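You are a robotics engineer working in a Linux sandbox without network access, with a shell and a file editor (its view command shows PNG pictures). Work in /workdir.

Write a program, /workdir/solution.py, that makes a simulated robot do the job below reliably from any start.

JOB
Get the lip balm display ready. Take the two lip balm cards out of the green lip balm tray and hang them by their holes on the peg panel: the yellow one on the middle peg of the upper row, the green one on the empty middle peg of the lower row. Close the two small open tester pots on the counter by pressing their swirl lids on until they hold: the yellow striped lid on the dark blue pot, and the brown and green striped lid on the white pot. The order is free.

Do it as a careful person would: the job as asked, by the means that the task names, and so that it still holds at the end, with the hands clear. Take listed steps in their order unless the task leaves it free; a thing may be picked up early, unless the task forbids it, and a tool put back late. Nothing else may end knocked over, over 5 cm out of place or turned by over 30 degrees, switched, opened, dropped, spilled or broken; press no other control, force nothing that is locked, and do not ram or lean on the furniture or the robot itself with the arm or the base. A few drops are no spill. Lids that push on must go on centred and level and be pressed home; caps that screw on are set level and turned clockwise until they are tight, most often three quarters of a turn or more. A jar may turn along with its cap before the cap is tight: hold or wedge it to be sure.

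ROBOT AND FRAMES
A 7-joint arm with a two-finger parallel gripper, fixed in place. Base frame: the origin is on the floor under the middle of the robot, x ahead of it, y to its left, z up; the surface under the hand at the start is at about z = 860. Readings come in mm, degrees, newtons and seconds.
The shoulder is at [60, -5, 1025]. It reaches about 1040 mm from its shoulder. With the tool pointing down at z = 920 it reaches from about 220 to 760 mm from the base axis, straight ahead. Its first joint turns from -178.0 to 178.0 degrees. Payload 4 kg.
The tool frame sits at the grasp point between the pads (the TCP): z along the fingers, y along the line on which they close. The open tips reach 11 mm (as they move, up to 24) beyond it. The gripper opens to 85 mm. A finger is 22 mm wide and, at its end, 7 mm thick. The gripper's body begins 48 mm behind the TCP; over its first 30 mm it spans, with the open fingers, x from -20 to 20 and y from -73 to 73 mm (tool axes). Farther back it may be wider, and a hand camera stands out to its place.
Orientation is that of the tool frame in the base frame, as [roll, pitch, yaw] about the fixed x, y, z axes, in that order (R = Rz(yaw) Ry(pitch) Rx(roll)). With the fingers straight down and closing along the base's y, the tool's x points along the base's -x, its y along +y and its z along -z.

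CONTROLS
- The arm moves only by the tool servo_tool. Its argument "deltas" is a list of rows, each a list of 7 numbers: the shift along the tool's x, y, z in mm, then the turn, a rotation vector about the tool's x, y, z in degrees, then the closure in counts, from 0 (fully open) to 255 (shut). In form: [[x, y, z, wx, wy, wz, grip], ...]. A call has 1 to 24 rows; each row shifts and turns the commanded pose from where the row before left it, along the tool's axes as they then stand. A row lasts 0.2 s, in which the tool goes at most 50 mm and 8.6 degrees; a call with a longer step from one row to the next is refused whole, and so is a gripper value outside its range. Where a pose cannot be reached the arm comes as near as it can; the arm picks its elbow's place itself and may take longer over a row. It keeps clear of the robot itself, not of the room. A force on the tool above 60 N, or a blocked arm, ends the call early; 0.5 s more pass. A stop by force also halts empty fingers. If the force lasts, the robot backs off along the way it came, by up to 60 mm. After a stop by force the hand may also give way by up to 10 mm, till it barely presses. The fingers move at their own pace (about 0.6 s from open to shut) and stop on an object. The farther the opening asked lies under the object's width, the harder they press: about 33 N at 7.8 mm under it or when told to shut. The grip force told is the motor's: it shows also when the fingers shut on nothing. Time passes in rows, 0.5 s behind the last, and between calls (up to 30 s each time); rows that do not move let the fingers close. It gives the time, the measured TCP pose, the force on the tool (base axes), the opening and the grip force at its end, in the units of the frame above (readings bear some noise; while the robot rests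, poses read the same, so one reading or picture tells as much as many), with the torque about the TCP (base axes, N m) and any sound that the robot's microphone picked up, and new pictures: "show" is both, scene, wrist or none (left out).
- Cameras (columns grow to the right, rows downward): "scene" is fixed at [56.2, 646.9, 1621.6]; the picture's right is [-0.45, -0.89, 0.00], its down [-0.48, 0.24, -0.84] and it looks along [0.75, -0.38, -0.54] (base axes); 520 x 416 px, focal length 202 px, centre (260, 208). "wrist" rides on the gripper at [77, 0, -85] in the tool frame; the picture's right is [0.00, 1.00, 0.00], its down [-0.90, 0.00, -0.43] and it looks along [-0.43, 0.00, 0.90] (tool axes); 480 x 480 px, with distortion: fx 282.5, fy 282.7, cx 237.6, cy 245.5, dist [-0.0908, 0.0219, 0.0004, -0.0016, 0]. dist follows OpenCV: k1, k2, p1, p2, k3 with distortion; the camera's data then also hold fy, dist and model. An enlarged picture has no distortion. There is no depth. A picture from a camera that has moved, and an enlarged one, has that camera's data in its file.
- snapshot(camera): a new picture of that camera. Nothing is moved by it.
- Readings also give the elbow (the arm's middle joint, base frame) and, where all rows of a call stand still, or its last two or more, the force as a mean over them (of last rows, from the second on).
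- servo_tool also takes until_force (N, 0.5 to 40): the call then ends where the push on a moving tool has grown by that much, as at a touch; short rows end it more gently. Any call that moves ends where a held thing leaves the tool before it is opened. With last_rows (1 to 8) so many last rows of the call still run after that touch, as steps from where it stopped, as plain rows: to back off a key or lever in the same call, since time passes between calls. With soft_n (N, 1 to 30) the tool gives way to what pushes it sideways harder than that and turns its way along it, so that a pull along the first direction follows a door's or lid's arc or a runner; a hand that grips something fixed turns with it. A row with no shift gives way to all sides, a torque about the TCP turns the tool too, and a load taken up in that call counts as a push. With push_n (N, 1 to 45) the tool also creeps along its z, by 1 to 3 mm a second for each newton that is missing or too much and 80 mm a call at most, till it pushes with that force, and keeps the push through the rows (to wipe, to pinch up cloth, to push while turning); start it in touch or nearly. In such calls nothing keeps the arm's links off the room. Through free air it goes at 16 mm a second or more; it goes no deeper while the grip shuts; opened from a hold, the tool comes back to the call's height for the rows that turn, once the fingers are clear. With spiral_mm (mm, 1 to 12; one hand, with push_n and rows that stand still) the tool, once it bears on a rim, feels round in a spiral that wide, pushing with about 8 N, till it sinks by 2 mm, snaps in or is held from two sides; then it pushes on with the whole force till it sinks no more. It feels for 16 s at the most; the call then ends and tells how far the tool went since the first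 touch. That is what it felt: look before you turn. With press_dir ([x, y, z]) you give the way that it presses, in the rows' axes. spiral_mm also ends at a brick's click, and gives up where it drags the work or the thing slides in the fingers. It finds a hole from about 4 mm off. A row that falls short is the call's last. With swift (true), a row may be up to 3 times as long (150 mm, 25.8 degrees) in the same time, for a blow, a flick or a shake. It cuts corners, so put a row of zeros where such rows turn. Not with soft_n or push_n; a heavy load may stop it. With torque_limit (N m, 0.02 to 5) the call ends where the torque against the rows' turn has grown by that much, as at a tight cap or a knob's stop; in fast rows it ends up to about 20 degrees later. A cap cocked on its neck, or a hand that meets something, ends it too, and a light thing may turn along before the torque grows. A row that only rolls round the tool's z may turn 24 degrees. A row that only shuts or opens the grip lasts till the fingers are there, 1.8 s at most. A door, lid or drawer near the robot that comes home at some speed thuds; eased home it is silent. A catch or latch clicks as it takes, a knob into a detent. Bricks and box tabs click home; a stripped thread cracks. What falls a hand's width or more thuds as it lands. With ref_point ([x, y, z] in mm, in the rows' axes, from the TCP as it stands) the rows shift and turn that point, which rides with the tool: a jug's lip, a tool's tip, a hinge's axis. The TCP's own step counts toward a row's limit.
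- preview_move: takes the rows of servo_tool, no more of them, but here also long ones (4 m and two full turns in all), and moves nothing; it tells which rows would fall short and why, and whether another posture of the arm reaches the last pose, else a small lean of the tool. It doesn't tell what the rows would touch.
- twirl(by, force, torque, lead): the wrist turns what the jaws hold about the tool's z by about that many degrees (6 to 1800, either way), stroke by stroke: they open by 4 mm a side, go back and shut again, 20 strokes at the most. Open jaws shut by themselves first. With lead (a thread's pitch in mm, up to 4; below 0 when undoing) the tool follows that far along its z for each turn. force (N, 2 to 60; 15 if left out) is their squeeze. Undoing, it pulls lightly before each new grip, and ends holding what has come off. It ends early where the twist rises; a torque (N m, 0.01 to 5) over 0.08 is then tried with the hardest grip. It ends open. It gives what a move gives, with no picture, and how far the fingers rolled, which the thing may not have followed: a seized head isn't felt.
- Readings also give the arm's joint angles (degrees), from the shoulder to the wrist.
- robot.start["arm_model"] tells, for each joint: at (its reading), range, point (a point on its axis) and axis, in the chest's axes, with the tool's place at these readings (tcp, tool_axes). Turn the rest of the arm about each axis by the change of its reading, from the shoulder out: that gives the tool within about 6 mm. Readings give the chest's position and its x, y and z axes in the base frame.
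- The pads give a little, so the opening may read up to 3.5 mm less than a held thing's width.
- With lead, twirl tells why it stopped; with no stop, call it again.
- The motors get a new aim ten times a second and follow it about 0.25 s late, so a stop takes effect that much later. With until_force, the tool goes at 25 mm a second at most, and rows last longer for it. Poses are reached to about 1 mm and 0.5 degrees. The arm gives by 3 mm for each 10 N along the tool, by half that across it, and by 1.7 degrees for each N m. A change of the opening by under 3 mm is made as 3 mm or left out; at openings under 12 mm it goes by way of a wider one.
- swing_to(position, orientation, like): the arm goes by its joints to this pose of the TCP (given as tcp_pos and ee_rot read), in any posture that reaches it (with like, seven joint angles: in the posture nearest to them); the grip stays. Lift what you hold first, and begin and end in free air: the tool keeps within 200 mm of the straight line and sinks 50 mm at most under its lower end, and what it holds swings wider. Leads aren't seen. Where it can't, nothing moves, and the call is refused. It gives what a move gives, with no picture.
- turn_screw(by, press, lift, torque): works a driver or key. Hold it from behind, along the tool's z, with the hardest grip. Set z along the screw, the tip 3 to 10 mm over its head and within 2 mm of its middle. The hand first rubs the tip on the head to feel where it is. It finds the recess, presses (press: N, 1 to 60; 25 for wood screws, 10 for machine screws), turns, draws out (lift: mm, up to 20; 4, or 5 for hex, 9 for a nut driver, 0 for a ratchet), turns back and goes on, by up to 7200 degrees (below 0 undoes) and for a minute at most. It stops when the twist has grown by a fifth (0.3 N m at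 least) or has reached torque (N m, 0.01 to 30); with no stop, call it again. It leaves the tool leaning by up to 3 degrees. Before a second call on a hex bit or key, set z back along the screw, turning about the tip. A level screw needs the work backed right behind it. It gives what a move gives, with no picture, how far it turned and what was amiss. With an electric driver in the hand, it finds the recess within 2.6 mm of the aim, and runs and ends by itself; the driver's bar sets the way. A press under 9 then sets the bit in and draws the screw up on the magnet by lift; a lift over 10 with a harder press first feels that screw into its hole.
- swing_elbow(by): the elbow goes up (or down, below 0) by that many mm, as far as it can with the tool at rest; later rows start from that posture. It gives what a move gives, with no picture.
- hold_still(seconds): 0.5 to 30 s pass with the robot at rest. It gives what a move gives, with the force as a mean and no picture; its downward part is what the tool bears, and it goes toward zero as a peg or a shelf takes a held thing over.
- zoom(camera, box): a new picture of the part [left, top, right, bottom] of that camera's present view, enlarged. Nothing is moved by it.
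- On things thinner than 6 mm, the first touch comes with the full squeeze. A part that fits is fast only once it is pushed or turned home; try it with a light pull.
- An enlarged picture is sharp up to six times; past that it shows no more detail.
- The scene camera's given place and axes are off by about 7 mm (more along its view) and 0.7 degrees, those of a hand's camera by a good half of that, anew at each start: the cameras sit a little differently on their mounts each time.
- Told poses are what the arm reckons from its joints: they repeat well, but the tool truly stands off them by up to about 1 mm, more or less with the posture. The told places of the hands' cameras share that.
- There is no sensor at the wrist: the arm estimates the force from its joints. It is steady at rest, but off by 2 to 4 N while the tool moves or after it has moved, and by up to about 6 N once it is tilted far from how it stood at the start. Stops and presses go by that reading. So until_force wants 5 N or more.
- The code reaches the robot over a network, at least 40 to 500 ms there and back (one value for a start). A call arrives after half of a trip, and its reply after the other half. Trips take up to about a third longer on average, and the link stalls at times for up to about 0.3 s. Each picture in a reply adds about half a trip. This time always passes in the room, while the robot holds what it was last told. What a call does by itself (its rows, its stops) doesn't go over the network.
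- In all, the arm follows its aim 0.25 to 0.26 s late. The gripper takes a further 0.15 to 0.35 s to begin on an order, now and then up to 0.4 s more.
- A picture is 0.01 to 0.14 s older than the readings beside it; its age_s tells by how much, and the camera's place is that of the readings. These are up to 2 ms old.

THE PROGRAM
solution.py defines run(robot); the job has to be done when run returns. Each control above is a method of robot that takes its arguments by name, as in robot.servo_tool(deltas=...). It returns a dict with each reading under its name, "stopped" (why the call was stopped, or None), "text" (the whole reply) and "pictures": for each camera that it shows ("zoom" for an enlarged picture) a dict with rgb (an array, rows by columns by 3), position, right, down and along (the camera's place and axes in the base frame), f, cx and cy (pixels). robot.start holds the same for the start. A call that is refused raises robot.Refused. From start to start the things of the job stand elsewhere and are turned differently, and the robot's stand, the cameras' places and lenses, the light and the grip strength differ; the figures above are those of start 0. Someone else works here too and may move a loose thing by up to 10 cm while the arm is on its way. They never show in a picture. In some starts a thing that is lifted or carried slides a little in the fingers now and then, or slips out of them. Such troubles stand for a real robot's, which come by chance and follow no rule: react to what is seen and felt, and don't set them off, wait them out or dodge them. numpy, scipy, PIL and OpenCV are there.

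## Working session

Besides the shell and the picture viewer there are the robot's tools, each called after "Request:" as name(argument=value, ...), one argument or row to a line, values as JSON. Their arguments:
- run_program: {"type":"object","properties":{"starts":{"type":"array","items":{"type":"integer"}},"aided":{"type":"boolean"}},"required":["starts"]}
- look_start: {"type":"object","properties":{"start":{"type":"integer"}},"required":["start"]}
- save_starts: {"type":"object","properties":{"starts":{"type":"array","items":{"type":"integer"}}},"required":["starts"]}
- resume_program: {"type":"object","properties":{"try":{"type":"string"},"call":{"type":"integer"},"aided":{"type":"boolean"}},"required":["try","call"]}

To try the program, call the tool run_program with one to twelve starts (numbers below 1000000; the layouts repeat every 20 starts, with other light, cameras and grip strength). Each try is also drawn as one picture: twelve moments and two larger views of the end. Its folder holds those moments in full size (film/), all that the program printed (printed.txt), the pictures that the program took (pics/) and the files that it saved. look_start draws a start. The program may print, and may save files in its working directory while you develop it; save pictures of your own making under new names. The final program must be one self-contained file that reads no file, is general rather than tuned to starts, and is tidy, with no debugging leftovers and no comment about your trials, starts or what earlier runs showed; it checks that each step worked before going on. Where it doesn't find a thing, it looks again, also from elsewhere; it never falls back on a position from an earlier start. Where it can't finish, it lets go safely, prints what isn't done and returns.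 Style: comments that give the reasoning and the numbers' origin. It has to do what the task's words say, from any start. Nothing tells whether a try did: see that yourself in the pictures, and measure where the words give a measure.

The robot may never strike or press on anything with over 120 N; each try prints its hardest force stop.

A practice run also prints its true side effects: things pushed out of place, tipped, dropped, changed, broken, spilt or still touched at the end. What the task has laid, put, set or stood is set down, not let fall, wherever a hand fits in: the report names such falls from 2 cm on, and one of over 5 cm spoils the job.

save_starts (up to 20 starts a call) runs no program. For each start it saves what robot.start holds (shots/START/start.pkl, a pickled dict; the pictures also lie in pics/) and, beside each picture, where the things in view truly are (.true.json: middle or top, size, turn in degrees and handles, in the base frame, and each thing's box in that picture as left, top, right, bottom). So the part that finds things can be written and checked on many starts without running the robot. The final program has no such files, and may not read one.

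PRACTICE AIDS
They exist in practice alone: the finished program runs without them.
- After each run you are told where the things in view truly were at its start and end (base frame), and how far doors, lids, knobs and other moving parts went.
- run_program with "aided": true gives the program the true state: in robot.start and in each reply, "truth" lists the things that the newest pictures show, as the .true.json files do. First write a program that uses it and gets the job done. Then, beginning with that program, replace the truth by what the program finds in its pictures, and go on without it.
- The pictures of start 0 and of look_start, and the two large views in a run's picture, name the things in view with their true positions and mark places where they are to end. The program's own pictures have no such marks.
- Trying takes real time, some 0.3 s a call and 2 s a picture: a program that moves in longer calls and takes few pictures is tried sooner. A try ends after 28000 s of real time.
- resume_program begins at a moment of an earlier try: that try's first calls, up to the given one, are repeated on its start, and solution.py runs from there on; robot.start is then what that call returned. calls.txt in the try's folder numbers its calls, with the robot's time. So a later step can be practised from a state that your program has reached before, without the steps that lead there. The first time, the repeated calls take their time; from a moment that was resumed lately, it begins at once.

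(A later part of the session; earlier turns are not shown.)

Request:
resume_program(
  try="077_start254",
  call=25,
)

```text
start 254: the program ran to its end; ended at 77 s after 0 calls; force stops 0; side effects: balm broken; balm is still touched; picture: runs/079_start254/film.png
truly, at the start (base frame, mm): lemon lip balm middle [660.0, 337.0, 880.0], turned -89.0 degrees; upper middle peg top [918.0, 160.0, 1360.0], turned -90.0 degrees; mint lip balm middle [660.0, 235.0, 880.0], turned -89.0 degrees; lower middle peg top [895.0, 160.0, 1180.0], turned -90.0 degrees; lemon lip balm tester middle [301.0, 263.0, 866.0], turned 142.0 degrees; mint lip balm tester middle [379.0, 111.0, 866.0], turned -123.0 degrees; price checker switch middle [506.0, -112.0, 899.0], turned to 12.0 degrees (shut -12.0, open 12.0); void key middle [506.0, -190.0, 898.0], slid to -0.0 (shut 0.0, open 3.0); clear key middle [506.0, -250.0, 898.0], slid to -0.0 (shut 0.0, open 3.0); mint swirl lid middle [360.0, 0.0, 873.0], turned -90.0 degrees; lip balm tray middle [660.0, 230.0, 890.0], turned -90.0 degrees
truly, at the end (base frame, mm): lemon lip balm middle [660.0, 338.0, 880.0], turned -89.0 degrees; upper middle peg top [918.0, 160.0, 1360.0], turned -90.0 degrees; mint lip balm middle [660.0, 235.0, 880.0], turned -89.0 degrees; lower middle peg top [895.0, 160.0, 1180.0], turned -90.0 degrees; lemon lip balm tester middle [301.0, 263.0, 866.0], turned 142.0 degrees; mint lip balm tester middle [379.0, 111.0, 866.0], turned -123.0 degrees; lip balm tray middle [660.0, 230.0, 890.0], turned -90.0 degrees; lemon swirl lid middle [360.0, 380.0, 873.0], turned -90.0 degrees; memo pad middle [673.0, 621.0, 926.0], turned -90.0 degrees; memo pad middle [660.0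, 625.0, 926.0], turned -90.0 degrees; memo pad middle [699.0, 621.0, 926.0], turned -90.0 degrees; memo pad middle [686.0, 625.0, 926.0], turned -90.0 degrees; second stock chest drawer middle [544.0, 290.0, 608.0], slid to 0.0 (shut 0.0, open 615.0); memo pad box middle [673.0, 638.0, 916.0], turned -90.0 degrees; lemon lip balm middle [914.0, 380.0, 1127.0], turned -90.0 degrees; returns bin middle [890.0, 60.0, 902.0], turned -90.0 degrees
truly, parts that move: price checker switch turns from -12 (shut) to 12 (open) degrees: 12 at the start, 12 to 12 on the way, 12 at the end; void key slides from 0 (shut) to 3 (open) mm: -0 at the start, -0 to -0 on the way, -0 at the end; clear key slides from 0 (shut) to 3 (open) mm: -0 at the start, -0 to -0 on the way, -0 at the end; second stock chest drawer slides from 0 (shut) to 615 (open) mm: 0 at the start, 0 to 0 on the way, 0 at the end
{'time_s': 77.0, 'tcp_pos': [636.0, 332.6, 895.6], 'ee_rot': [-165.9, 0.3, 0.8], 'ft_force': [0.4, 1.8, 2.8], 'grip_width': 45.1, 'gripper_force': 5.0, 'stopped': None}
```

Request:
resume_program(
  try="077_start254",
  call=49,
)

```text
start 254: the program ran to its end; ended at 132 s after 0 calls; force stops 0; side effects: balm broken; balm is still touched; picture: runs/080_start254/film.png
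truly, at the start (base frame, mm): lemon lip balm middle [660.0, 337.0, 880.0], turned -89.0 degrees; upper middle peg top [918.0, 160.0, 1360.0], turned -90.0 degrees; mint lip balm middle [660.0, 235.0, 880.0], turned -89.0 degrees; lower middle peg top [895.0, 160.0, 1180.0], turned -90.0 degrees; lemon lip balm tester middle [301.0, 263.0, 866.0], turned 142.0 degrees; mint lip balm tester middle [379.0, 111.0, 866.0], turned -123.0 degrees; price checker switch middle [506.0, -112.0, 899.0], turned to 12.0 degrees (shut -12.0, open 12.0); void key middle [506.0, -190.0, 898.0], slid to -0.0 (shut 0.0, open 3.0); clear key middle [506.0, -250.0, 898.0], slid to -0.0 (shut 0.0, open 3.0); mint swirl lid middle [360.0, 0.0, 873.0], turned -90.0 degrees; lip balm tray middle [660.0, 230.0, 890.0], turned -90.0 degrees
truly, at the end (base frame, mm): lemon lip balm middle [661.0, 341.0, 880.0], turned -90.0 degrees; upper middle peg top [918.0, 160.0, 1360.0], turned -90.0 degrees; mint lip balm middle [661.0, 237.0, 880.0], turned -89.0 degrees; lower middle peg top [895.0, 160.0, 1180.0], turned -90.0 degrees; lemon lip balm tester middle [301.0, 263.0, 866.0], turned 142.0 degrees; mint lip balm tester middle [379.0, 111.0, 866.0], turned -123.0 degrees; lip balm tray middle [662.0, 232.0, 890.0], turned -90.0 degrees; lemon swirl lid middle [360.0, 380.0, 873.0], turned -90.0 degrees; memo pad middle [673.0, 621.0, 926.0], turned -90.0 degrees; memo pad middle [660.0, 625.0, 926.0], turned -90.0 degrees; memo pad middle [699.0, 621.0, 926.0], turned -90.0 degrees; memo pad middle [686.0, 625.0, 926.0], turned -90.0 degrees; second stock chest drawer middle [544.0, 290.0, 608.0], slid to 0.0 (shut 0.0, open 615.0); memo pad box middle [673.0, 638.0, 916.0], turned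 -90.0 degrees; lemon lip balm middle [914.0, 380.0, 1127.0], turned -90.0 degrees; returns bin middle [890.0, 60.0, 902.0], turned -90.0 degrees
truly, parts that move: price checker switch turns from -12 (shut) to 12 (open) degrees: 12 at the start, 12 to 12 on the way, 12 at the end; void key slides from 0 (shut) to 3 (open) mm: -0 at the start, -0 to -0 on the way, -0 at the end; clear key slides from 0 (shut) to 3 (open) mm: -0 at the start, -0 to -0 on the way, -0 at the end; second stock chest drawer slides from 0 (shut) to 615 (open) mm: 0 at the start, 0 to 0 on the way, 0 at the end
{'time_s': 132.4, 'tcp_pos': [634.8, 339.5, 889.1], 'ee_rot': [-173.9, 8.4, -47.2], 'ft_force': [-1.1, 0.9, 3.9], 'grip_width': 47.9, 'gripper_force': 15.3, 'stopped': None}
```

Request:
resume_program(
  try="077_start254",
  call=50,
)

```text
start 254: the program ran to its end; ended at 134 s after 0 calls; force stops 0; side effects: balm broken; picture: runs/081_start254/film.png
truly, at the start (base frame, mm): lemon lip balm middle [660.0, 337.0, 880.0], turned -89.0 degrees; upper middle peg top [918.0, 160.0, 1360.0], turned -90.0 degrees; mint lip balm middle [660.0, 235.0, 880.0], turned -89.0 degrees; lower middle peg top [895.0, 160.0, 1180.0], turned -90.0 degrees; lemon lip balm tester middle [301.0, 263.0, 866.0], turned 142.0 degrees; mint lip balm tester middle [379.0, 111.0, 866.0], turned -123.0 degrees; price checker switch middle [506.0, -112.0, 899.0], turned to 12.0 degrees (shut -12.0, open 12.0); void key middle [506.0, -190.0, 898.0], slid to -0.0 (shut 0.0, open 3.0); clear key middle [506.0, -250.0, 898.0], slid to -0.0 (shut 0.0, open 3.0); mint swirl lid middle [360.0, 0.0, 873.0], turned -90.0 degrees; lip balm tray middle [660.0, 230.0, 890.0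], turned -90.0 degrees
truly, at the end (base frame, mm): lemon lip balm middle [661.0, 341.0, 880.0], turned -90.0 degrees; upper middle peg top [918.0, 160.0, 1360.0], turned -90.0 degrees; mint lip balm middle [662.0, 237.0, 880.0], turned -89.0 degrees; lower middle peg top [895.0, 160.0, 1180.0], turned -90.0 degrees; lemon lip balm tester middle [301.0, 263.0, 866.0], turned 142.0 degrees; mint lip balm tester middle [379.0, 111.0, 866.0], turned -123.0 degrees; lip balm tray middle [662.0, 232.0, 890.0], turned -90.0 degrees; memo pad middle [673.0, 621.0, 926.0], turned -90.0 degrees; memo pad middle [660.0, 625.0, 926.0], turned -90.0 degrees; memo pad middle [699.0, 621.0, 926.0], turned -90.0 degrees; memo pad middle [686.0, 625.0, 926.0], turned -90.0 degrees; lemon swirl lid middle [360.0, 380.0, 873.0], turned -90.0 degrees; memo pad box middle [673.0, 638.0, 916.0], turned -90.0 degrees; lemon lip balm middle [914.0, 380.0, 1127.0], turned -90.0 degrees; sealed pencil tin middle [677.0, 621.0, 1185.0], turned -96.0 degrees; lemon lip balm middle [960.0, 380.0, 1127.0], turned -90.0 degrees
truly, parts that move: price checker switch turns from -12 (shut) to 12 (open) degrees: 12 at the start, 12 to 12 on the way, 12 at the end; void key slides from 0 (shut) to 3 (open) mm: -0 at the start, -0 to -0 on the way, -0 at the end; clear key slides from 0 (shut) to 3 (open) mm: -0 at the start, -0 to -0 on the way, -0 at the end; second stock chest drawer slides from 0 (shut) to 615 (open) mm: 0 at the start, 0 to 0 on the way, 0 at the end
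{'time_s': 133.6, 'tcp_pos': [634.4, 339.2, 962.6], 'ee_rot': [-174.1, 8.6, -47.3], 'ft_force': [0.5, 2.0, -3.1], 'grip_width': 46.8, 'gripper_force': 0.0, 'stopped': 'stopped in row 3: the held thing left the tool; the commanded pose is now the measured one'}
```

```bash
cd /workdir && ls && ls src && cat final.sh build.sh && wc -l src/* && cat src/g_hang.py
```

```text
aided.py
build.sh
chk.py
dev.py
dev_tail.py
dl.sh
e1.py
e2.py
e3.py
exp_common.py
final.sh
kin.py
lg.sh
lib0.py
mont.py
off.py
old
pics
runs
shots
show.py
solution.py
src
st.py
start0
summ.py
t1.py
t10.py
t11.py
t12.py
t13.py
t14.py
t15.py
t16.py
t17.py
t18.py
t19.py
t2.py
t20.py
t21.py
t22.py
t23.py
t24.py
t25.py
t26.py
t27.py
t28.py
t29.py
t3.py
t30.py
t31.py
t32.py
t33.py
t34.py
t35.py
t36.py
t37.py
t38.py
t39.py
t4.py
t40.py
t41.py
t5.py
t6.py
t7.py
t8.py
t9.py
t_common.py
tp.py
tr.sh
u1.py
u10.py
u11.py
u12.py
u2.py
u3.py
u4.py
u5.py
u6.py
u7.py
u8.py
u9.py
v
w1.py
w2.py
x1.py
x10.py
x11.py
x12.py
x13.py
x14.py
x15.py
x16.py
x17.py
x2.py
x3.py
x4.py
x5.py
x6.py
x7.py
x8.py
x9.py
xb.py
0_doc.py
a_head.py
b_view.py
c_round.py
d_card.py
e_arm.py
f_station.py
g_hang.py
h_close.py
i_run.py
#!/bin/bash
cd /workdir; cat src/0_doc.py src/[a-i]_*.py | grep -v '^\s*print(" ' > solution.py; python -m pyflakes solution.py 2>/dev/null; python -c "import ast;ast.parse(open('solution.py').read())"; wc -l solution.py
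#!/bin/bash
# dev build; optional extra file(s)
cd /workdir; cat src/[a-i]_*.py dev_tail.py "$@" > solution.py; python -m pyflakes solution.py 2>/dev/null | grep -v "multiple imports\|redefinition\|inject\|imported but" ; python -c "import ast;ast.parse(open('solution.py').read())"
    7 src/0_doc.py
   86 src/a_head.py
  292 src/b_view.py
   99 src/c_round.py
  131 src/d_card.py
  256 src/e_arm.py
  163 src/f_station.py
  333 src/g_hang.py
  248 src/h_close.py
   39 src/i_run.py
 1654 total


# ---------------------------------------------------------------- hanging the cards

Grasp = namedtuple("Grasp", "pose width")


def blister_grasp(spin=0, lean=0, roll=0):
    """A pose of the hand, in a card's frame, for taking it by its blister, and its width there.

    The blister is a drop, 33 mm tall and 68 mm long. Its round part, 47 mm wide, lies 24 mm
    below the card's middle. Closed on it, the finger tips are about 21.5 mm beyond the TCP.
    Their lowest corner stays 2 mm over the card.
    """
    middle, width = (-16, 68) if abs(spin) == 90 else (-24, 47)
    rise = 2 + np.abs(np.sin(np.radians([lean, roll]))) @ [11, width / 2 + 10]
    axes = hand_axes(spin, lean) @ turn("x", roll)
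    return Grasp(Pose(np.array([middle, 0, rise]), axes).backed(finger_tips(width)), width)


def pinch_axes(yaw, slope, spin):
    """Fingers that point towards yaw and so many degrees down, one above the other."""
    return hand_axes(yaw, 90 - slope) @ turn("z", spin)


class CardHanger:
    """Takes a card by its blister and threads it on its peg."""

    GRASP = blister_grasp()
    # The fingers come down this much wider than the blister.
    PLAY = 14
    # Where to pinch a card: x and y on its rim, the way in, and how far the blister lets a finger in.
    PINCHES = ((62.5, 20, 180, 22), (60, 43, -135, 24), (30, 45, -90, 20),
               (-25, 45, -90, 17), (-60, 43, -45, 22), (-62.5, 30, 0, 20))

    def __init__(self, station):
        self.station, self.arm = station, station.arm
        self.pegs, self.homes = {}, {}

    def hang(self, card):
        if card not in self.pegs:
            self.pegs[card] = self.find_peg(card)
        peg, pose = self.pegs[card], self.find(card, self.station.views)
        if pose.R[2, 2] < 0:
            pose = self.find(card, [self.station.look_at(self.turn_over(pose))])
        if pose.R[2, 2] < 0:
            raise Slipped("it still lies face down")
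        self.homes.setdefault(card, pose)
        grasp = self.choose_grasp(pose)
        if grasp is not self.GRASP:
            # It lies awkwardly, so it is first laid where the usual grasp has room.
            pose = self.lay_down(card, self.pick(card, pose, grasp), grasp)
            pose = self.find(card, [self.station.look_at(pose.p)])
        held = self.pick(card, pose, self.GRASP)
        try:
            self.arm.travel(self.on_tip(peg, held, -50), COUNTER)
            # A card that slips at the peg may be on it already.
            with suppress(Slipped):
                self.thread(card, peg, held)
        except Failed:
            if self.arm.holding:
                del self.pegs[card]
                self.arm.move(self.arm.aim.backed(50), pace=15)
                self.lay_down(card, held, self.GRASP)
            raise
        if not self.hangs(card, peg):
            raise Slipped("it does not hang on its peg")

    # -- finding

    def find_peg(self, card):
        """The panel's frame at the tip of the card's peg.

        The tip is seen from where the slot will be, so that the errors of arm and camera
        are the same for both and cancel.
        """
        for sides in ((-35, 0, 35), (45, 15, -25)):
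            guess, views = self.station.panel.shifted(-card.drop * UP), []
            for side in sides:
                pose = guess * TIP * upright([0, side, 10]) * upright(-SLOT) * self.GRASP.pose
                self.arm.move(pose) if views else self.arm.travel(pose)
                views.append(self.arm.zoom(guess.p, 60))
            tip, support = find_tip(views, guess)
            print(" peg", tip, support)
            if support > 0.55:
                return Pose(tip, guess.R)
            self.arm.move(self.arm.aim.backed(120))
            self.station.panel = self.station.find_panel()[0]
        raise Failed("its peg was not found")

    def measure(self, card, pose, spread):
        """The pose of a card before the fingers, near a guess, or None if it is not there."""
        views = [self.arm.look()]
        fits = [fit_card(views, pose, CARD_EDGES)]
        if fits[0][1] < 0.95:
            # A squeezed card looks a few percent narrower.
            guesses = pose, card.front.match(views, pose, spread)[0]
            fits += [fit_card(views, guess, CARD_EDGES * [1, narrowed, 1])
                     for guess in guesses for narrowed in (1, 0.98, 0.95)]
        fitted, support = max(fits, key=lambda fit: fit[1])
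        print(" card", fitted.p, fitted.R[:, 0], fitted.R[:, 2], [round(f[1], 2) for f in fits])
        return grounded(fitted, views[0]) if support > 0.6 else None

    def spots(self, card, views):
        """Poses that the card may have on the counter, with their quality, the best first."""
        found = []
        for side in (card.front, CARD_BACK):
            patches = sorted((patch for view in views for patch in side.patches(view, COUNTER + 25, 40)
                              if self.station.within(patch[1])), key=lambda patch: -patch[0])
            for place in apart([place for _, place in patches], 60)[:5]:
                pose, quality = search_card(side, views, place)
                if quality > 0.45 and COUNTER - 15 < pose.p[2] < COUNTER + 120:
                    print(" spot", pose.p, pose.R[:, 0], pose.R[:, 2], round(quality, 2))
                    found.append((pose, quality))
                    if quality > 0.78:
                        return found[-1:]
        return sorted(found, key=lambda fit: -fit[1])

    def find(self, card, views):
        """Look closely at the likeliest places, and survey anew if it is at none of them."""
        for again in range(3):
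            views = self.station.survey() if again else views
            # A card on its edge shows in few pictures, so in the end each is searched by itself.
            groups = [views] if again < 2 else [[view] for view in views]
            spots = sorted((spot for group in groups for spot in self.spots(card, group)), key=lambda fit: -fit[1])
            for rough in [pose for pose, quality in spots[:2] if again or quality > 0.6]:
                facing = turn("z", -bearing(rough.p)) @ (np.sign(rough.R[2, 2] + 0.1) * rough.R[:, 2] + UP)
                seen = []
                # A second picture, from the near or the far side, settles what the first leaves in doubt.
                for offset, needed in (([0, 0, 0], 0.85), ([110 if again else -90, 50, -20], 0.62)):
                    seen.append(self.station.look_at(rough.p, 260 * facing / length(facing) + offset))
                    for pose, quality in self.spots(card, seen)[:1]:
                        if quality > needed:
                            return grounded(pose, seen[0])
        raise Hopeless("it was not found")

    # -- handling

    def room(self, pose, grasp):
        """The hand's clearance at a card and lifted from it."""
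        return min(self.station.clearance((pose * grasp.pose).shifted(up * UP), grasp.width + self.PLAY)
                   for up in (0, 50, 110))

    def choose_grasp(self, pose):
        """The usual grasp if it has room, else the one with most room and least slant."""
        print(" room", self.room(pose, self.GRASP))
        if self.room(pose, self.GRASP) > 2:
            return self.GRASP
        options = []
        spins = (0, 25, -25, 45, -45, 90, -90, 135, -135, 155, -155, 180)
        for angles in product(spins, (0, 20, -20, 45, -45), (0, 15, -15)):
            room = self.room(pose, blister_grasp(*angles))
            # The drop's pointed end gives the worst hold.
            effort = 6 * abs(np.sin(np.radians(angles[0]))) + np.abs(angles) @ [0.01, 0.04, 0.2]
            options.append((min(room, 12) - effort, room, angles))
        _, room, angles = max(options)
        print(" grasp", angles, room)
        if room < -4:
            raise Hopeless("it lies where the hand has no room")
        return blister_grasp(*angles) if any(angles) else self.GRASP

    def pick(self, card, pose, grasp):
        """Take the card and lift it clear; returns its pose in the tool's frame."""
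        arm, walls = self.arm, self.station.walls()
        arm.let_go(closure_for(grasp.width + self.PLAY))
        arm.approach((pose * grasp.pose).backed(55))
        for distance in (4, 0):
            # Someone may move the card meanwhile; the usual grasp keeps it in view on the way down.
            expected = pose
            if grasp is self.GRASP:
                pose = self.measure(card, pose, [2, 2, 2, 2, 2, 2])
            if not pose or length(expected.step_to(pose)) > 10:
                raise Failed("it was not where it had been seen")
            if not arm.move((pose * grasp.pose).backed(distance), pace=15, touch=8) and distance:
                raise Failed("something was in the fingers' way")
        arm.grip(closure_for(grasp.width - (4 if grasp is self.GRASP else 0)))
        self.tighten()
        held = arm.pose.inverse() * pose
        # Up over the nearest walls, then out from under the pegs.
        top = walls[np.linalg.norm(walls - pose.p, axis=1) < 130, 2].max(initial=COUNTER + 40)
        lifted = arm.aim.shifted((top + 20 - pose.at(WHOLE_CARD[:, 0])[:, 2].min()) * UP)
        arm.move(lifted, lifted.shifted(self.station.way_out(pose.p)))
        self.tighten()
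        return held

    def tighten(self):
        """Shut in the least steps, of 3 mm or about 7 N, until the hold is good enough.

        From about 14 N on the blister dents, and at a dent of 4 mm it cracks.
        """
        arm = self.arm
        while arm.reply["gripper_force"] < 5.5 and arm.closure < 160:
            arm.grip(arm.closure + 9)
        arm.holding = True
        arm.check_hold()

    def lay_down(self, card, held, grasp):
        """Lay a held card where it came from, or on a free part of the counter; returns where."""
        arm, home = self.arm, self.homes[card]
        spots = [upright(place + UP, bearing(place) + aside)
                 for place in self.station.free_places(home.p, 85) for aside in (0, 60, -60, 120, -120)]
        for spot in [home] + spots:
            if min(self.room(spot, grasp), self.room(spot, self.GRASP)) > 2:
                arm.approach((spot * held.inverse()).shifted(20 * UP), COUNTER + 160)
                arm.move(arm.aim.shifted(-26 * UP), pace=4, touch=5)
                arm.let_go(closure_for(grasp.width + self.PLAY))
                arm.move(arm.aim.backed(50))
                return spot
        raise Failed("there was no room to lay it down")

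    def choose_pinch(self, pose):
        """For a card on its blister: the hand's pose, opening and spin at an edge.

        The blister holds the edges 2 to 4 cm over the counter, so one finger fits under them.
        """
        options = []
        for (x, y, inwards, depth), side, aside, slope, spin in product(
                self.PINCHES, (1, -1), range(-30, 31, 15), range(25, 90, 5), (90, -90)):
            edge = pose.at([x, side * y, 0])
            axes = pinch_axes(heading(pose.R @ turn("z", side * inwards + aside)[:, 0]), slope, spin)
            down = -np.sign(axes[2, 1]) * axes[:, 1]
            # The lower finger passes 4 mm under the edge, and the upper one stays over the card.
            # Where that takes more than the full opening, they go in less deep, but at least 13 mm.
            cosine, sine = np.maximum(np.array([down, axes[:, 2]]) @ pose.R[:, 2], 0.01)
            depth = min(depth, (80 * cosine - 2) / sine)
            opening = max(40, 4 + (2 + depth * sine) / cosine)
            goal = Pose(edge - (opening / 2 - 4) * down, axes).backed(finger_tips(opening) - depth)
            if depth > 13 and (edge + depth * axes[:, 2] + 11 * down)[2] > COUNTER:
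                room = min(self.station.clearance(goal.shifted(up * UP), opening) for up in (0, 100))
                if room > -4:
                    effort = 0.15 * slope + 0.03 * abs(aside) + 0.1 * (awkwardness(goal) - edge[2] - 3 * depth)
                    options.append((effort - min(room, 6), (goal, opening, spin)))
        if not options:
            raise Hopeless("it lies face down where the hand has no room")
        return min(options, key=lambda option: option[0])[1]

    def pinch(self, pose, goal, opening):
        arm = self.arm
        arm.let_go(closure_for(opening))
        arm.approach(goal.backed(45))
        if not arm.move(goal, pace=6, touch=12):
            raise Failed("something was in the fingers' way")
        # The card swings into line with the pads as they shut. Where that takes its far edge down,
        # the hand rises meanwhile. The swing may stop the arm, as if the card had left it.
        rise = np.clip(200 * goal.R[:, 2] @ pose.R[:, 2], 3, 70)
        arm.closure = 255
        with suppress(Failed):
            arm.move(arm.aim.shifted(rise * UP), pace=rise / 12)
        arm.take()
        # The card reaches 165 mm beyond the TCP. It goes up until that end is over the bin's
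        # rim, or as far as the pegs allow and the rest of the way out from under them.
        height = COUNTER + 110 - 165 * goal.R[2, 2]
        lifted = raised(goal, height)
        if self.station.clearance(lifted, 0) < 10:
            lifted = goal.shifted(100 * UP)
        arm.move(lifted, raised(lifted.shifted(self.station.way_out(pose.p)), height), pace=20)

    def turn_over(self, pose):
        """Lay a card that has fallen on its blister on its back; returns where."""
        arm, station = self.arm, self.station
        at_edge, opening, spin = self.choose_pinch(pose)
        print(" pinch", at_edge.R[:, 2], opening, spin)
        self.pinch(pose, at_edge, opening)
        options = []
        for place, aside in product(station.free_places(pose.p, 85), range(-90, 91, 30)):
            # Sloping by 30 degrees, the card's far edge just reaches the counter.
            goal = Pose(place + 20 * UP, pinch_axes(bearing(place) + aside, 30, -spin)).backed(70)
            if all(station.clearance(at, 45) > 2 for at in (goal, goal.backed(70), goal.shifted(130 * UP))):
                options.append((awkwardness(goal), goal, place))
        if not options:
            raise Failed("there was no room to turn it over")
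        _, goal, place = min(options, key=lambda option: option[0])
        arm.approach(goal.shifted(40 * UP), COUNTER + 220)
        arm.move(goal, pace=4, touch=5)
        arm.let_go(closure_for(45))
        arm.move(arm.aim.backed(70), pace=10)
        arm.rest()
        arm.let_go(0)
        return place

    @staticmethod
    def slot_at(peg, held, ahead, down, pitch=90 - BEND):
        """The hand's pose that has the slot so far beyond and below the peg's tip."""
        return peg * Pose(np.array([ahead, 0, -down]), turn("y", -pitch)) * upright(-SLOT) * held.inverse()

    def on_tip(self, peg, held, depth):
        return self.slot_at(peg, held, depth * np.cos(np.radians(BEND)), depth * np.sin(np.radians(BEND)))

    def thread(self, card, peg, held):
        arm = self.arm

        def slot_seen():
            """The slot's place in the tip's frame. The card may have slid in the fingers."""
            nonlocal held
            self.tighten()
            pose = self.measure(card, arm.pose * held, [3, 3, 2, 4, 4, 4])
            if not pose:
                raise Failed("it was not seen in the fingers")
            held = arm.pose.inverse() * pose
            print(" slot", (peg * TIP).inverse().at(pose.at(SLOT)), held.p)
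            return (peg * TIP).inverse().at(pose.at(SLOT))

        for _ in range(4):
            arm.move(self.on_tip(peg, held, -14), pace=20)
            slot_seen()
            # What the arm lacks of its aim now, it will still lack 2 cm farther on.
            lag = arm.aim.p - arm.pose.p
            arm.move(*(self.on_tip(peg, held, depth).shifted(lag) for depth in (-7, 7)), pace=7)
            # A tip that misses the slot holds the card back. The slot leaves the rod
            # 2 mm above and below, and 11 mm to each side.
            above, aside, before = slot_seen()
            if before < -3.5 and abs(above) < 3 and abs(aside) < 11:
                # Down the bent end, then 3 cm along the level rod, 7.4 mm under the tip.
                arm.move(self.on_tip(peg, held, 13).shifted(lag),
                         self.slot_at(peg, held, 40, 7.4, 65).shifted(lag), pace=7)
                return
        raise Failed("its hole did not go over the peg")

    def hangs(self, card, peg):
        """Let go, draw back and see whether the rod runs through the card's slot."""
        self.arm.let_go(closure_for(self.GRASP.width + self.PLAY))
        viewpoint = self.slot_at(peg, self.GRASP.pose.inverse(), 40, 7.4, 65).backed(70)
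        self.arm.move(self.arm.aim.backed(50), viewpoint, pace=25)
        hanging = peg * Pose(np.array([40, 0, -9.5]), turn("y", -90)) * upright(-SLOT)
        for _ in range(3):
            pose = self.measure(card, hanging, [3, 5, 15, 6, 12, 5])
            if pose:
                ahead, aside, up = peg.inverse().at(pose.at(SLOT))
                print(" hangs", ahead, aside, up)
                if 5 < ahead < 90 and abs(aside) < 14 and abs(up + 9.5) < 12:
                    return True
            self.arm.move(self.arm.aim.shifted(peg.R @ [-15, 0, 10]))
        return False
```

```bash
cd /workdir && cat src/0_doc.py src/a_head.py src/e_arm.py src/f_station.py src/i_run.py; cat t41.py
```

```text
"""Hang two lip balm cards on their pegs and press the lids on two tester pots.

All is found with the hand's camera, by fitting the things' known outlines to its pictures.
Each step looks at what it did, and starts afresh when a thing has moved or slipped.
Lengths are in mm, angles in degrees, forces in newtons.
"""

import warnings
from collections import namedtuple
from contextlib import suppress
from itertools import product

import cv2
import numpy as np
from scipy import ndimage
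from scipy.spatial.transform import Rotation

COUNTER = 860.0
UP = np.array([0.0, 0.0, 1.0])


# ---------------------------------------------------------------- geometry

def turn(axis, degrees):
    return Rotation.from_euler(axis, degrees, degrees=True).as_matrix()


def heading(vector):
    return float(np.degrees(np.arctan2(vector[1], vector[0])))


def length(vector):
    return float(np.linalg.norm(vector))


def angle_between(first, second):
    return float(np.degrees(np.arctan2(length(np.cross(first, second)), first @ second)))


def apart(places, distance):
    """The places without those that lie near an earlier one."""
    kept = []
    for place in places:
        if all(length((place - other)[:2]) > distance for other in kept):
            kept.append(place)
    return kept


class Pose(namedtuple("Pose", "p R")):
    """A frame: its origin p and its axes, the columns of R."""

    def at(self, points):
        """Points given in this frame, in the frame around it."""
        return np.asarray(points, float) @ self.R.T + self.p

    def __mul__(self, inner):
        return Pose(self.at(inner.p), self.R @ inner.R)

    def inverse(self):
        return Pose(-self.R.T @ self.p, self.R.T)

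    def shifted(self, offset):
        return Pose(self.p + offset, self.R)

    def backed(self, distance):
        return self.shifted(-distance * self.R[:, 2])

    def changed(self, step):
        """Shifted by step[:3] and turned by step[3:], both in its own axes."""
        spin = Rotation.from_rotvec(step[3:], degrees=True).as_matrix()
        return Pose(self.at(step[:3]), self.R @ spin)

    def step_to(self, other):
        spin = Rotation.from_matrix(self.R.T @ other.R).as_rotvec(degrees=True)
        return np.r_[self.R.T @ (other.p - self.p), spin]


def upright(point, yaw=0.0):
    return Pose(np.array(point, float), turn("z", yaw))


ORIGIN = upright([0, 0, 0])


def hand_axes(yaw, pitch=0.0):
    """Fingers down with the camera towards yaw, then raised that way by pitch."""
    return turn("z", yaw) @ turn("y", -pitch) @ np.diag([1.0, -1.0, -1.0])


def tool_pose(reply):
    axes = Rotation.from_euler("xyz", reply["ee_rot"], degrees=True).as_matrix()
    return Pose(np.array(reply["tcp_pos"], float), axes)



# ---------------------------------------------------------------- the arm

class Failed(Exception):
    """A step did not work out; the text says why."""


class Slipped(Failed):
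    """The held thing has left the fingers."""


class Hopeless(Failed):
    """Another try would end the same way."""


# From the arm model: the shoulder's place and the lengths of upper arm, forearm and hand.
SHOULDER = np.array([60.0, 0.0, 1025.0])
UPPER_ARM, FOREARM, HAND = 420.8, 314.4, 309.5


def bearing(point):
    return heading(point - SHOULDER)


def joints_for(pose):
    """Joint angles with the elbow up, or None where the arm cannot take that pose."""
    wrist = pose.at([0, 0, -HAND]) - SHOULDER
    reach = length(wrist)
    # The elbow joint's stops, at 2 and 145 degrees, with a margin.
    if not 252 < reach < 728:
        return None
    lean = np.degrees(np.arctan2(length(wrist[:2]), wrist[2]))
    upper, fore = (np.degrees(np.arccos((a * a + reach * reach - b * b) / (2 * a * reach)))
                   for a, b in ((UPPER_ARM, FOREARM), (FOREARM, UPPER_ARM)))
    hand = (turn("z", heading(wrist)) @ turn("y", lean + fore)).T @ pose.R @ turn("z", 180)
    roll, bend, spin = -heading(hand[:, 2]), angle_between(hand[:, 2], UP), heading(-hand[2])
    joints = np.array([heading(wrist), lean - upper, 0, upper + fore, roll, bend, spin])
    return joints if bend < 114 and abs(spin) < 172 else None


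def pose_for(joints):
    """The hand's pose at these joint angles, to within 2 cm."""
    pose, rolls = upright(SHOULDER), (joints[0], -joints[2], -joints[4])
    for roll, bend, size in zip(rolls, joints[1::2], (UPPER_ARM, FOREARM, HAND)):
        pose = pose * Pose(np.zeros(3), turn("z", roll) @ turn("y", bend)) * upright([0, 0, size])
    return pose * upright([0, 0, 0], 180 - joints[6])


def raised(pose, height):
    """A pose lifted to a height: straight up if the arm can, else by the shoulder alone."""
    straight = pose.shifted(max(0.0, height - pose.p[2]) * UP)
    if height <= pose.p[2] or joints_for(straight) is not None:
        return straight
    before, after = np.degrees(np.arcsin(([pose.p[2], height] - SHOULDER[2]) / length(pose.p - SHOULDER)))
    pivot = upright(SHOULDER, bearing(pose.p))
    return pivot * Pose(np.zeros(3), turn("y", before - after)) * pivot.inverse() * pose


def strain(pose):
    """By how many degrees a pose has the wrist too straight or rolled too far to move freely."""
    joints = joints_for(pose)
    return np.inf if joints is None else max(0.0, 22 - joints[5]) + max(0.0, abs(joints[4]) - 85)


def awkwardness(pose):
    """Also counts, in degrees, how far a pose takes the arm towards its joints' stops."""
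    return strain(pose) + np.maximum(np.abs(joints_for(pose)) - [60, 55, 0, 120, 55, 85, 130], 0).sum()


def closure_for(opening):
    return int(np.clip(3 * (85 - opening), 0, 255))


def finger_tips(opening):
    """How far the tips reach beyond the TCP; measured by touching the counter."""
    return np.interp(opening, [32, 47, 68, 85], [23.5, 21.5, 17, 11])


def hand_boxes(opening):
    """Boxes around the hand, as lowest and highest corners in the tool's axes.

    From the tips back: pads, finger backs, links, knuckles, wrist and camera. Each box
    runs on behind the wrist, so that they also hold the way in.
    """
    half, tips = opening / 2, finger_tips(opening)
    high = np.array([[11, half + 8, tips], [14, half + 16, tips - 22], [20, half + 30, tips - 42],
                     [20, 60 + 0.15 * opening, -48], [45, 45, -78], [100, 35, -70]])
    low = np.c_[-high[:, :2], np.full(len(high), -HAND)]
    low[-1, 0] = 0
    return low, high


def around_base(angle, radius, height, pitch=0.0):
    """A pose of the hand that faces away from the shoulder."""
    return Pose(upright([*SHOULDER[:2], 0], angle).at([radius, 0, height]), hand_axes(angle, pitch))


def arc_between(start, goal, spacing=80):
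    """Poses on a way round the base; the wrist turns through its middle, not its stop."""
    def polar(pose):
        angle = bearing(pose.p)
        spin = Rotation.from_matrix(hand_axes(angle).T @ pose.R).as_rotvec(degrees=True)
        return np.r_[angle, length((pose.p - SHOULDER)[:2]), pose.p[2], spin]

    first, last = polar(start), polar(goal)
    count = 1 + int(max(length(goal.p - start.p) / spacing, length(last[3:] - first[3:]) / 45))
    return [around_base(*mix[:3]).changed(np.r_[0, 0, 0, mix[3:]])
            for mix in np.linspace(first, last, count + 1)[1:]]


class Arm:
    """Moves to poses in the base frame and takes pictures with the hand's camera."""

    def __init__(self, robot):
        self.robot, self.reply = robot, robot.start
        # Rows add up on the commanded pose, not on the measured one, so it is kept here.
        self.aim = self.pose
        self.closure, self.holding = 0, False
        self.picture = robot.start["pictures"]["wrist"]
        self.mount = self.pose.inverse() * View(self.picture).camera
        self.mount_error, self.white = ORIGIN, 200.0

    @property
    def pose(self):
        return tool_pose(self.reply)

    @property
    def heard(self):
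        return self.reply.get("heard") or ""

    def check_hold(self):
        # Shut on nothing the fingers read 0 mm, on the bare card 0.7.
        if self.holding and (self.reply["gripper_force"] < 0.7 or self.reply["grip_width"] < 0.3
                             or "left the tool" in (self.reply["stopped"] or "")):
            self.holding = False
            raise Slipped("it slipped out of the fingers")

    def move(self, *goals, pace=45.0, touch=None):
        """Go straight from goal to goal, pace mm to a row. False if a touch ended it."""
        poses = [self.aim]
        for goal in goals:
            start, step = poses[-1], poses[-1].step_to(goal)
            count = 1 + int(max(length(step[:3]) / pace, length(step[3:]) / min(pace / 2, 8.0)))
            poses += [start.changed(step * k / count) for k in range(1, count + 1)]
        while len(poses) > 1:
            part, poses = poses[:25], poses[24:]
            rows = [[*map(float, a.step_to(b)), self.closure] for a, b in zip(part, part[1:])]
            self.reply = self.robot.servo_tool(deltas=rows, **({"until_force": touch} if touch else {}))
            self.aim, stopped = part[-1], self.reply["stopped"]
            lack = self.pose.step_to(self.aim)
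            if stopped and touch and "left the tool" not in stopped:
                # The command stays on its line, as far along as the tool has come.
                way = part[0].step_to(part[-1])
                share = part[0].step_to(self.pose)[:3] @ way[:3] / (way[:3] @ way[:3])
                self.aim = part[0].changed(share * way)
            elif stopped or length(lack[:3]) > 30 or length(lack[3:]) > 5 or "short by" in self.reply["text"]:
                self.aim = self.pose
                self.check_hold()
                raise Failed(f"the arm did not get through ({stopped or 'out of reach'})")
            self.check_hold()
            if stopped:
                return False
        return True

    def travel(self, goal, height=COUNTER + 130):
        """Go to a pose above all that stands on the counter; the returns bin is 85 mm high."""
        start = raised(self.aim, height)
        self.move(start, *arc_between(start, raised(goal, height)), goal)

    def glide(self, goal, height):
        """Go at that height or more, on the way that turns all joints evenly, so none meets its stop."""
        first, last = self.reply["joint angles"], joints_for(goal)
        mixes = np.linspace(first, last, 2 + int(np.abs(last - first).max() / 15))
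        self.move(*(raised(pose_for(mix), height) for mix in mixes[1:-1]), goal)

    def approach(self, goal, height=COUNTER + 130):
        """Travel to a pose; a large turn of the hand is made by way of the free air near the base."""
        self.raise_elbow()
        joints = joints_for(raised(goal, height))
        if joints is not None and np.abs(joints - self.reply["joint angles"])[2:].max() > 75:
            self.rest()
            self.glide(raised(goal, height), height)
            self.raise_elbow()
        self.travel(goal, height)

    def swing(self, goal, like=None):
        """Go by the joints, as a rule into the posture with the elbow up. For free air only."""
        with warnings.catch_warnings(action="ignore"):
            angles = Rotation.from_matrix(goal.R).as_euler("xyz", degrees=True)
        try:
            self.reply = self.robot.swing_to(position=goal.p.tolist(), orientation=angles.tolist(),
                                             like=like or joints_for(goal).tolist())
            self.aim = self.pose if self.reply["stopped"] else goal
        except self.robot.Refused:
            self.travel(goal)

    def rest(self):
        """Draw the hand up and in, to the middle of all the joints' ranges."""
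        goal = around_base(np.clip(bearing(self.aim.p), -45, 45), 385, 1220, 22)
        with suppress(Failed):
            self.move(raised(self.aim, COUNTER + 220))
            self.glide(goal, COUNTER + 220)
        self.swing(goal)

    def raise_elbow(self):
        """Rows let the elbow drift sideways, which costs reach."""
        if abs(self.reply["joint angles"][2]) > 25:
            self.reply = self.robot.swing_elbow(by=200)

    def grip(self, closure):
        self.closure = closure
        self.reply = self.robot.servo_tool(deltas=[[0, 0, 0, 0, 0, 0, closure]])
        self.check_hold()

    def take(self):
        self.holding = True
        self.grip(255)

    def let_go(self, closure):
        """A hard grip is eased in steps; sprung open at once, it can flick a lid away."""
        self.holding, width = False, self.reply["grip_width"]
        if self.reply["gripper_force"] > 18 and width > 15:
            for wider in (-2.5, 0.5, 3.5):
                self.grip(closure_for(width + wider))
        self.grip(closure)

    def withdraw(self):
        """Set down whatever is still held, open the fingers a little and draw them back."""
        with suppress(Failed):
            if self.holding:
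                self.move(self.aim.shifted((COUNTER - self.aim.p[2]) * UP), pace=5, touch=6)
        self.let_go(min(self.closure, closure_for(max(self.reply["grip_width"] + 10, 52))))
        with suppress(Failed):
            self.move(self.aim.backed(60), pace=25)
            # After a stop the commanded pose is only roughly known; this sets it outright.
            self.swing(self.pose, self.reply["joint angles"])

    def view(self, picture):
        return View(picture, self.mount, self.mount_error, self.white, self.reply["grip_width"])

    def snapshot(self):
        return self.robot.snapshot(camera="wrist")["pictures"]["wrist"]

    def look(self):
        return self.view(self.snapshot())

    def zoom(self, point, size):
        """An enlarged picture, about size mm wide, around a point."""
        whole = self.view(self.picture)
        whole.camera = self.pose * self.mount * self.mount_error
        # An 80 pixel box is enlarged six times; a smaller one shows no more.
        half = int(np.clip(size / 2 * whole.focal[0] / max(whole.local(point)[2], 50.0), 40, 200))
        u, v = np.clip(whole.pixels(point), half, np.array(whole.rgb.shape[1::-1]) - half).astype(int).tolist()
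        reply = self.robot.zoom(camera="wrist", box=[u - half, v - half, u + half, v + half])
        return self.view(reply["pictures"]["zoom"])


# ---------------------------------------------------------------- the work place

def block(x, y, z, spacing=20):
    """Points that fill a box, given by its three ranges."""
    return grid(*(np.linspace(low, high, 1 + int(np.ceil((high - low) / spacing))) for low, high in (x, y, z)))


def rim(depth, width, front, back):
    """The upper edge of an open box, with the heights of its front and back walls."""
    x, y = depth / 2, width / 2
    return mirrored(line([-x, 3, front], [-x, y, front], 6), line([-x, y, front], [x, y, back], 6),
                    line([x, 3, back], [x, y, back], 6))


# Measured from pictures, in the panel's frame brought down to the counter: the price checker,
# its display, the shelves at the counter's left end, the back wall, the pegs, the cards on them.
FURNITURE = np.concatenate([
    block((-372, -60), (-447, -228), (30, 50)), block((-125, -50), (-450, -230), (180, 320)),
    block((-330, 136), (395, 395), (0, 700)), block((136, 136), (-350, 395), (0, 680)),
    grid(np.arange(0, 136, 15), [-220, 0, 220], [320, 500]),
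    block((45, 125), (175, 265), (200, 515)), block((45, 125), (-265, -175), (200, 515)),
    block((5, 125), (-45, 45), (380, 515))])
RIMS = {"tray": rim(150, 320, 25, 60), "bin": rim(200, 170, 85, 85)}


def find_box(views, name, near, reaches, turns=(0,), stay=0.0):
    """The pose within reach of a given one at which a box's walls lie best on its colour.

    stay is what each mm or fifth of a degree costs; it settles what is out of view.
    """
    walls = np.concatenate([RIMS[name][::6, 0] * [0.95, 0.95, share] for share in (1, 0.1)])
    offsets = grid(*(span(reach, 6) for reach in reaches), [0]) @ near.R.T
    masks, best = [], []
    for view in views:
        # The bin is deep yellow, the tray green outside and brown inside.
        rgb = cv2.GaussianBlur(view.rgb, (0, 0), 1)
        hue = yellowness(rgb) / 2 if name == "bin" else np.minimum(tint(rgb) - 0.06, 0.15 - yellowness(rgb))
        masks.append(np.clip(hue / 0.05, 0, 1))
    for yaw in turns:
        pose = near * upright([0, 0, 0], yaw)
        points = pose.at(walls) + offsets[:, None]
        shown = np.array([view.shows(points) for view in views])
        hits = shown * [sample(mask, view.pixels(points)) for view, mask in zip(views, masks)]
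        scores = hits.sum((0, 2)) / (shown.sum((0, 2)) + 10) - stay * (np.linalg.norm(offsets, axis=1) + 5 * abs(yaw))
        best.append((scores.max(), pose.shifted(offsets[np.argmax(scores)])))
    return fit_outline(views, RIMS[name], max(best, key=lambda fit: fit[0])[1], [5, 5, 0, 0, 0, 3], (8, 4))[0]


class Station:
    """What is known of the counter and the things on it, and the looking that tells it."""

    def __init__(self, arm):
        self.arm = arm
        pictures = []
        arm.let_go(0)
        for angle in (-35, 10, 55):
            arm.swing(around_base(angle, 385, 1220, 22))
            pictures.append(arm.snapshot())
        arm.mount_error, arm.white = find_mount_error(pictures, arm.mount), find_white(pictures)
        self.views, self.surveys = [arm.view(picture) for picture in pictures], 0
        self.panel, overview = self.find_panel()
        self.counter = self.panel.shifted((COUNTER - TIP_HEIGHT) * UP)
        # The tray stands in the middle of the counter, the bin behind it and more to the right.
        self.boxes = {name: find_box(self.views + [overview], name, self.counter * upright(middle), (190, 125))
                      for name, middle in (("tray", [-290, 95, 0]), ("bin", [-90, -60, 0]))}
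        self.places = {kind: place for kind in (YELLOW_LID, GREEN_LID, BLUE_POT, WHITE_POT)
                       for place in self.spots(kind, self.views)[:1]}

    def find_panel(self):
        """Look over the top of the panel; the yellow card and the yellow bin stand before it."""
        yellow = [bearing(place) for view in self.views
                  for score, place in YELLOW_CARD.front.patches(view, COUNTER, 40) if score > 0.75]
        ahead = np.mean(yellow) - 15 if yellow else 0.0
        for aside in (0, -25, 25, -50):
            self.arm.swing(around_base(ahead + aside, 500, 1600, 76))
            panel, score = find_panel(self.arm.look())
            if score > 0.6:
                self.arm.travel(panel * Pose(np.array([-240.0, 0, 220]), hand_axes(0, 72)))
                view = self.arm.look()
                panel, score = find_panel(view)
                if score > 0.85:
                    return panel, view
        raise Failed("the peg panel was not found")

    # -- room

    def within(self, place):
        """Whether a place is on the counter, left of the price checker or in front of it."""
        x, y, _ = self.counter.inverse().at(place)
        return -635 < x < 136 and y < 365 and y > (-500 if x < -380 else -225)

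    def walls(self):
        return np.concatenate([pose.at(RIMS[name][:, 0] * [1, 1, share])
                               for name, pose in self.boxes.items() for share in (1, 0.7, 0.4)])

    def obstacles(self, but=()):
        rounds = [place + arc([0, 0, height], 16, spacing=45)[:, 0] for kind, place in self.places.items()
                  if kind not in but for height in ((13, 37) if kind.is_lid else (13,))]
        return np.concatenate([self.counter.at(FURNITURE), self.walls(), *rounds])

    def clearance(self, pose, opening, but=()):
        """How much room the hand has at a pose: under 0 where it collides or cannot get."""
        if joints_for(pose) is None:
            return -np.inf
        low, high = hand_boxes(opening)
        points = pose.inverse().at(self.obstacles(but))
        points = points[np.abs(points[:, :2]).max(1) < 150, None]
        lowest = np.minimum(low * pose.R[2], high * pose.R[2]).sum(1) + pose.p[2] - COUNTER
        return np.maximum(low - points, points - high).max(-1).min(initial=lowest[1:].min())

    def way_out(self, place):
        """The shift that takes a card at that place out from under the pegs."""
        return -max(0.0, self.panel.inverse().at(place)[0] + 130) * self.panel.R[:, 0]

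    def free_places(self, near, radius, but=()):
        """Places with that much bare counter around them, the nearest first."""
        places = self.counter.at(block((radius - 615, -100), (-400, 350 - radius), (0, 0), 40))
        obstacles = self.obstacles(but)
        obstacles = obstacles[obstacles[:, 2] < COUNTER + 100, :2]
        free = [place for place in places if np.linalg.norm(obstacles - place[:2], axis=1).min() > radius]
        return sorted(free, key=lambda place: length(place - near))

    # -- looking

    def look_at(self, place, offset=(0, 0, 260)):
        """A picture of a place from an offset (outwards, left, up), or from as near as is safe."""
        camera = upright(np.r_[place[:2], COUNTER], bearing(place)).at(offset)
        inwards = self.counter.at([-400, 40, max(offset[2], 260)]) - camera
        for share in np.arange(0, 1, 0.08):
            eye = upright(camera + share * inwards, bearing(camera + share * inwards))
            ahead, left, up = eye.inverse().at(place)
            roll, slant = np.degrees(np.arctan2([left, ahead], [-up, np.hypot(left, up)]))
            # The camera looks 25 degrees farther down than the fingers point.
            for pitch in slant + np.array([28, 13, 0, 40]):
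                axes = eye.R @ turn("x", roll) @ hand_axes(0, pitch)
                pose = Pose(eye.p - axes @ self.arm.mount.p, axes)
                # A fallen card may stand on end, 125 mm high.
                pose = pose.shifted(max(0.0, COUNTER + 140 - pose.p[2]) * UP)
                if not strain(pose) and self.clearance(pose, 85) > 20:
                    self.arm.approach(pose)
                    return self.arm.look()
        self.arm.rest()
        return self.arm.look()

    def survey(self):
        """New pictures of the whole work place, each time from elsewhere."""
        self.surveys += 1
        offset = (0, (0, 80, -80)[self.surveys % 3], 340)
        self.arm.let_go(0)
        self.views = [self.look_at(self.counter.at([x, y, 0]), offset)
                      for x, y in ((-100, -60), (-100, 180), (-480, 170), (-480, -170))]
        # The boxes are light, and may have been nudged or moved.
        self.boxes = {name: find_box(self.views, name, known, (102, 102), span(18, 6), 0.0006)
                      for name, known in self.boxes.items()}
        print(" walls", [(pose.p, heading(pose.R[:, 0])) for pose in self.boxes.values()])
        return self.views

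    def spots(self, kind, views):
        """Places that look like a lid or pot of that kind, the likeliest first."""
        found = [spot for view in views for spot in spot_round_things(view)[kind] if self.within(spot[1])]
        return [place for _, place in sorted(found, key=lambda spot: -spot[0])]


# ---------------------------------------------------------------- the job

def attempt(station, step, things, tries=6):
    """Do one step, starting it afresh after each mishap. Returns why it failed, or None."""
    arm, mishap = station.arm, None
    for _ in range(tries):
        try:
            if isinstance(mishap, Slipped) and isinstance(things[0], Card):
                station.survey()
            return step(*things)
        except (Failed, arm.robot.Refused) as failure:
            mishap = failure
            print(f"{things[0].name}: {mishap}")
            arm.withdraw()
            if isinstance(mishap, Hopeless):
                break
    return mishap


def run(robot):
    arm = Arm(robot)
    try:
        station = Station(arm)
    except Failed as failure:
        print(f"Nothing is done: {failure}.")
        return
    hanger, closer = CardHanger(station), PotCloser(station)
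    # The upper card goes first, so that nothing is carried over the lower one.
    steps = [("hang the yellow card", hanger.hang, (YELLOW_CARD,)),
             ("hang the green card", hanger.hang, (GREEN_CARD,)),
             ("close the dark blue pot", closer.close, (YELLOW_LID, BLUE_POT)),
             ("close the white pot", closer.close, (GREEN_LID, WHITE_POT))]
    for name, step, things in steps:
        failure = attempt(station, step, things)
        print(f"Not done: {name} ({failure})." if failure else f"Done: {name}.")
    with suppress(Failed):
        arm.travel(around_base(0, 400, 1200, 22))
exec(open('t35.py').read().split("if __name__")[0])
def station_of(run):
    fs=files(run); N=[int(os.path.basename(f).split('_')[0]) for f in fs]
    s=Station.__new__(Station); s.views=[VV(run,n,85) for n in N[1:4]]
    k=[i for i,f in enumerate(fs) if 'zoom' in f][0]; over=VV(run,N[k-1],85)
    s.panel=find_panel(over)[0]; s.counter=s.panel.shifted((COUNTER-TIP_HEIGHT)*UP)
    s.boxes={name: find_box(s.views+[over],name,s.counter*upright(m),(190,125)) for name,m in (("tray",[-290,95,0]),("bin",[-90,-60,0]))}
    s.places={}; first=[N[i] for i in range(k,len(fs)) if 'wrist' in fs[i]][0]
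    h=CardHanger.__new__(CardHanger); h.station=s
    return s,h,VV(run,first,85)
if __name__=='__main__':
    run='077_start254'; s,h,v=station_of(run); print([(p.p,heading(p.R[:,0])) for p in s.boxes.values()])
    pose=h.spots(YELLOW_CARD,[v])[0][0]; print(pose); g=h.choose_grasp(pose); print(g, (pose*g.pose))
    ims=[draw(w,s.boxes['tray'].at(RIMS['tray']),size=400) for w in s.views[1:]+[v]]
    mont(ims,'v/a.png',3)
```

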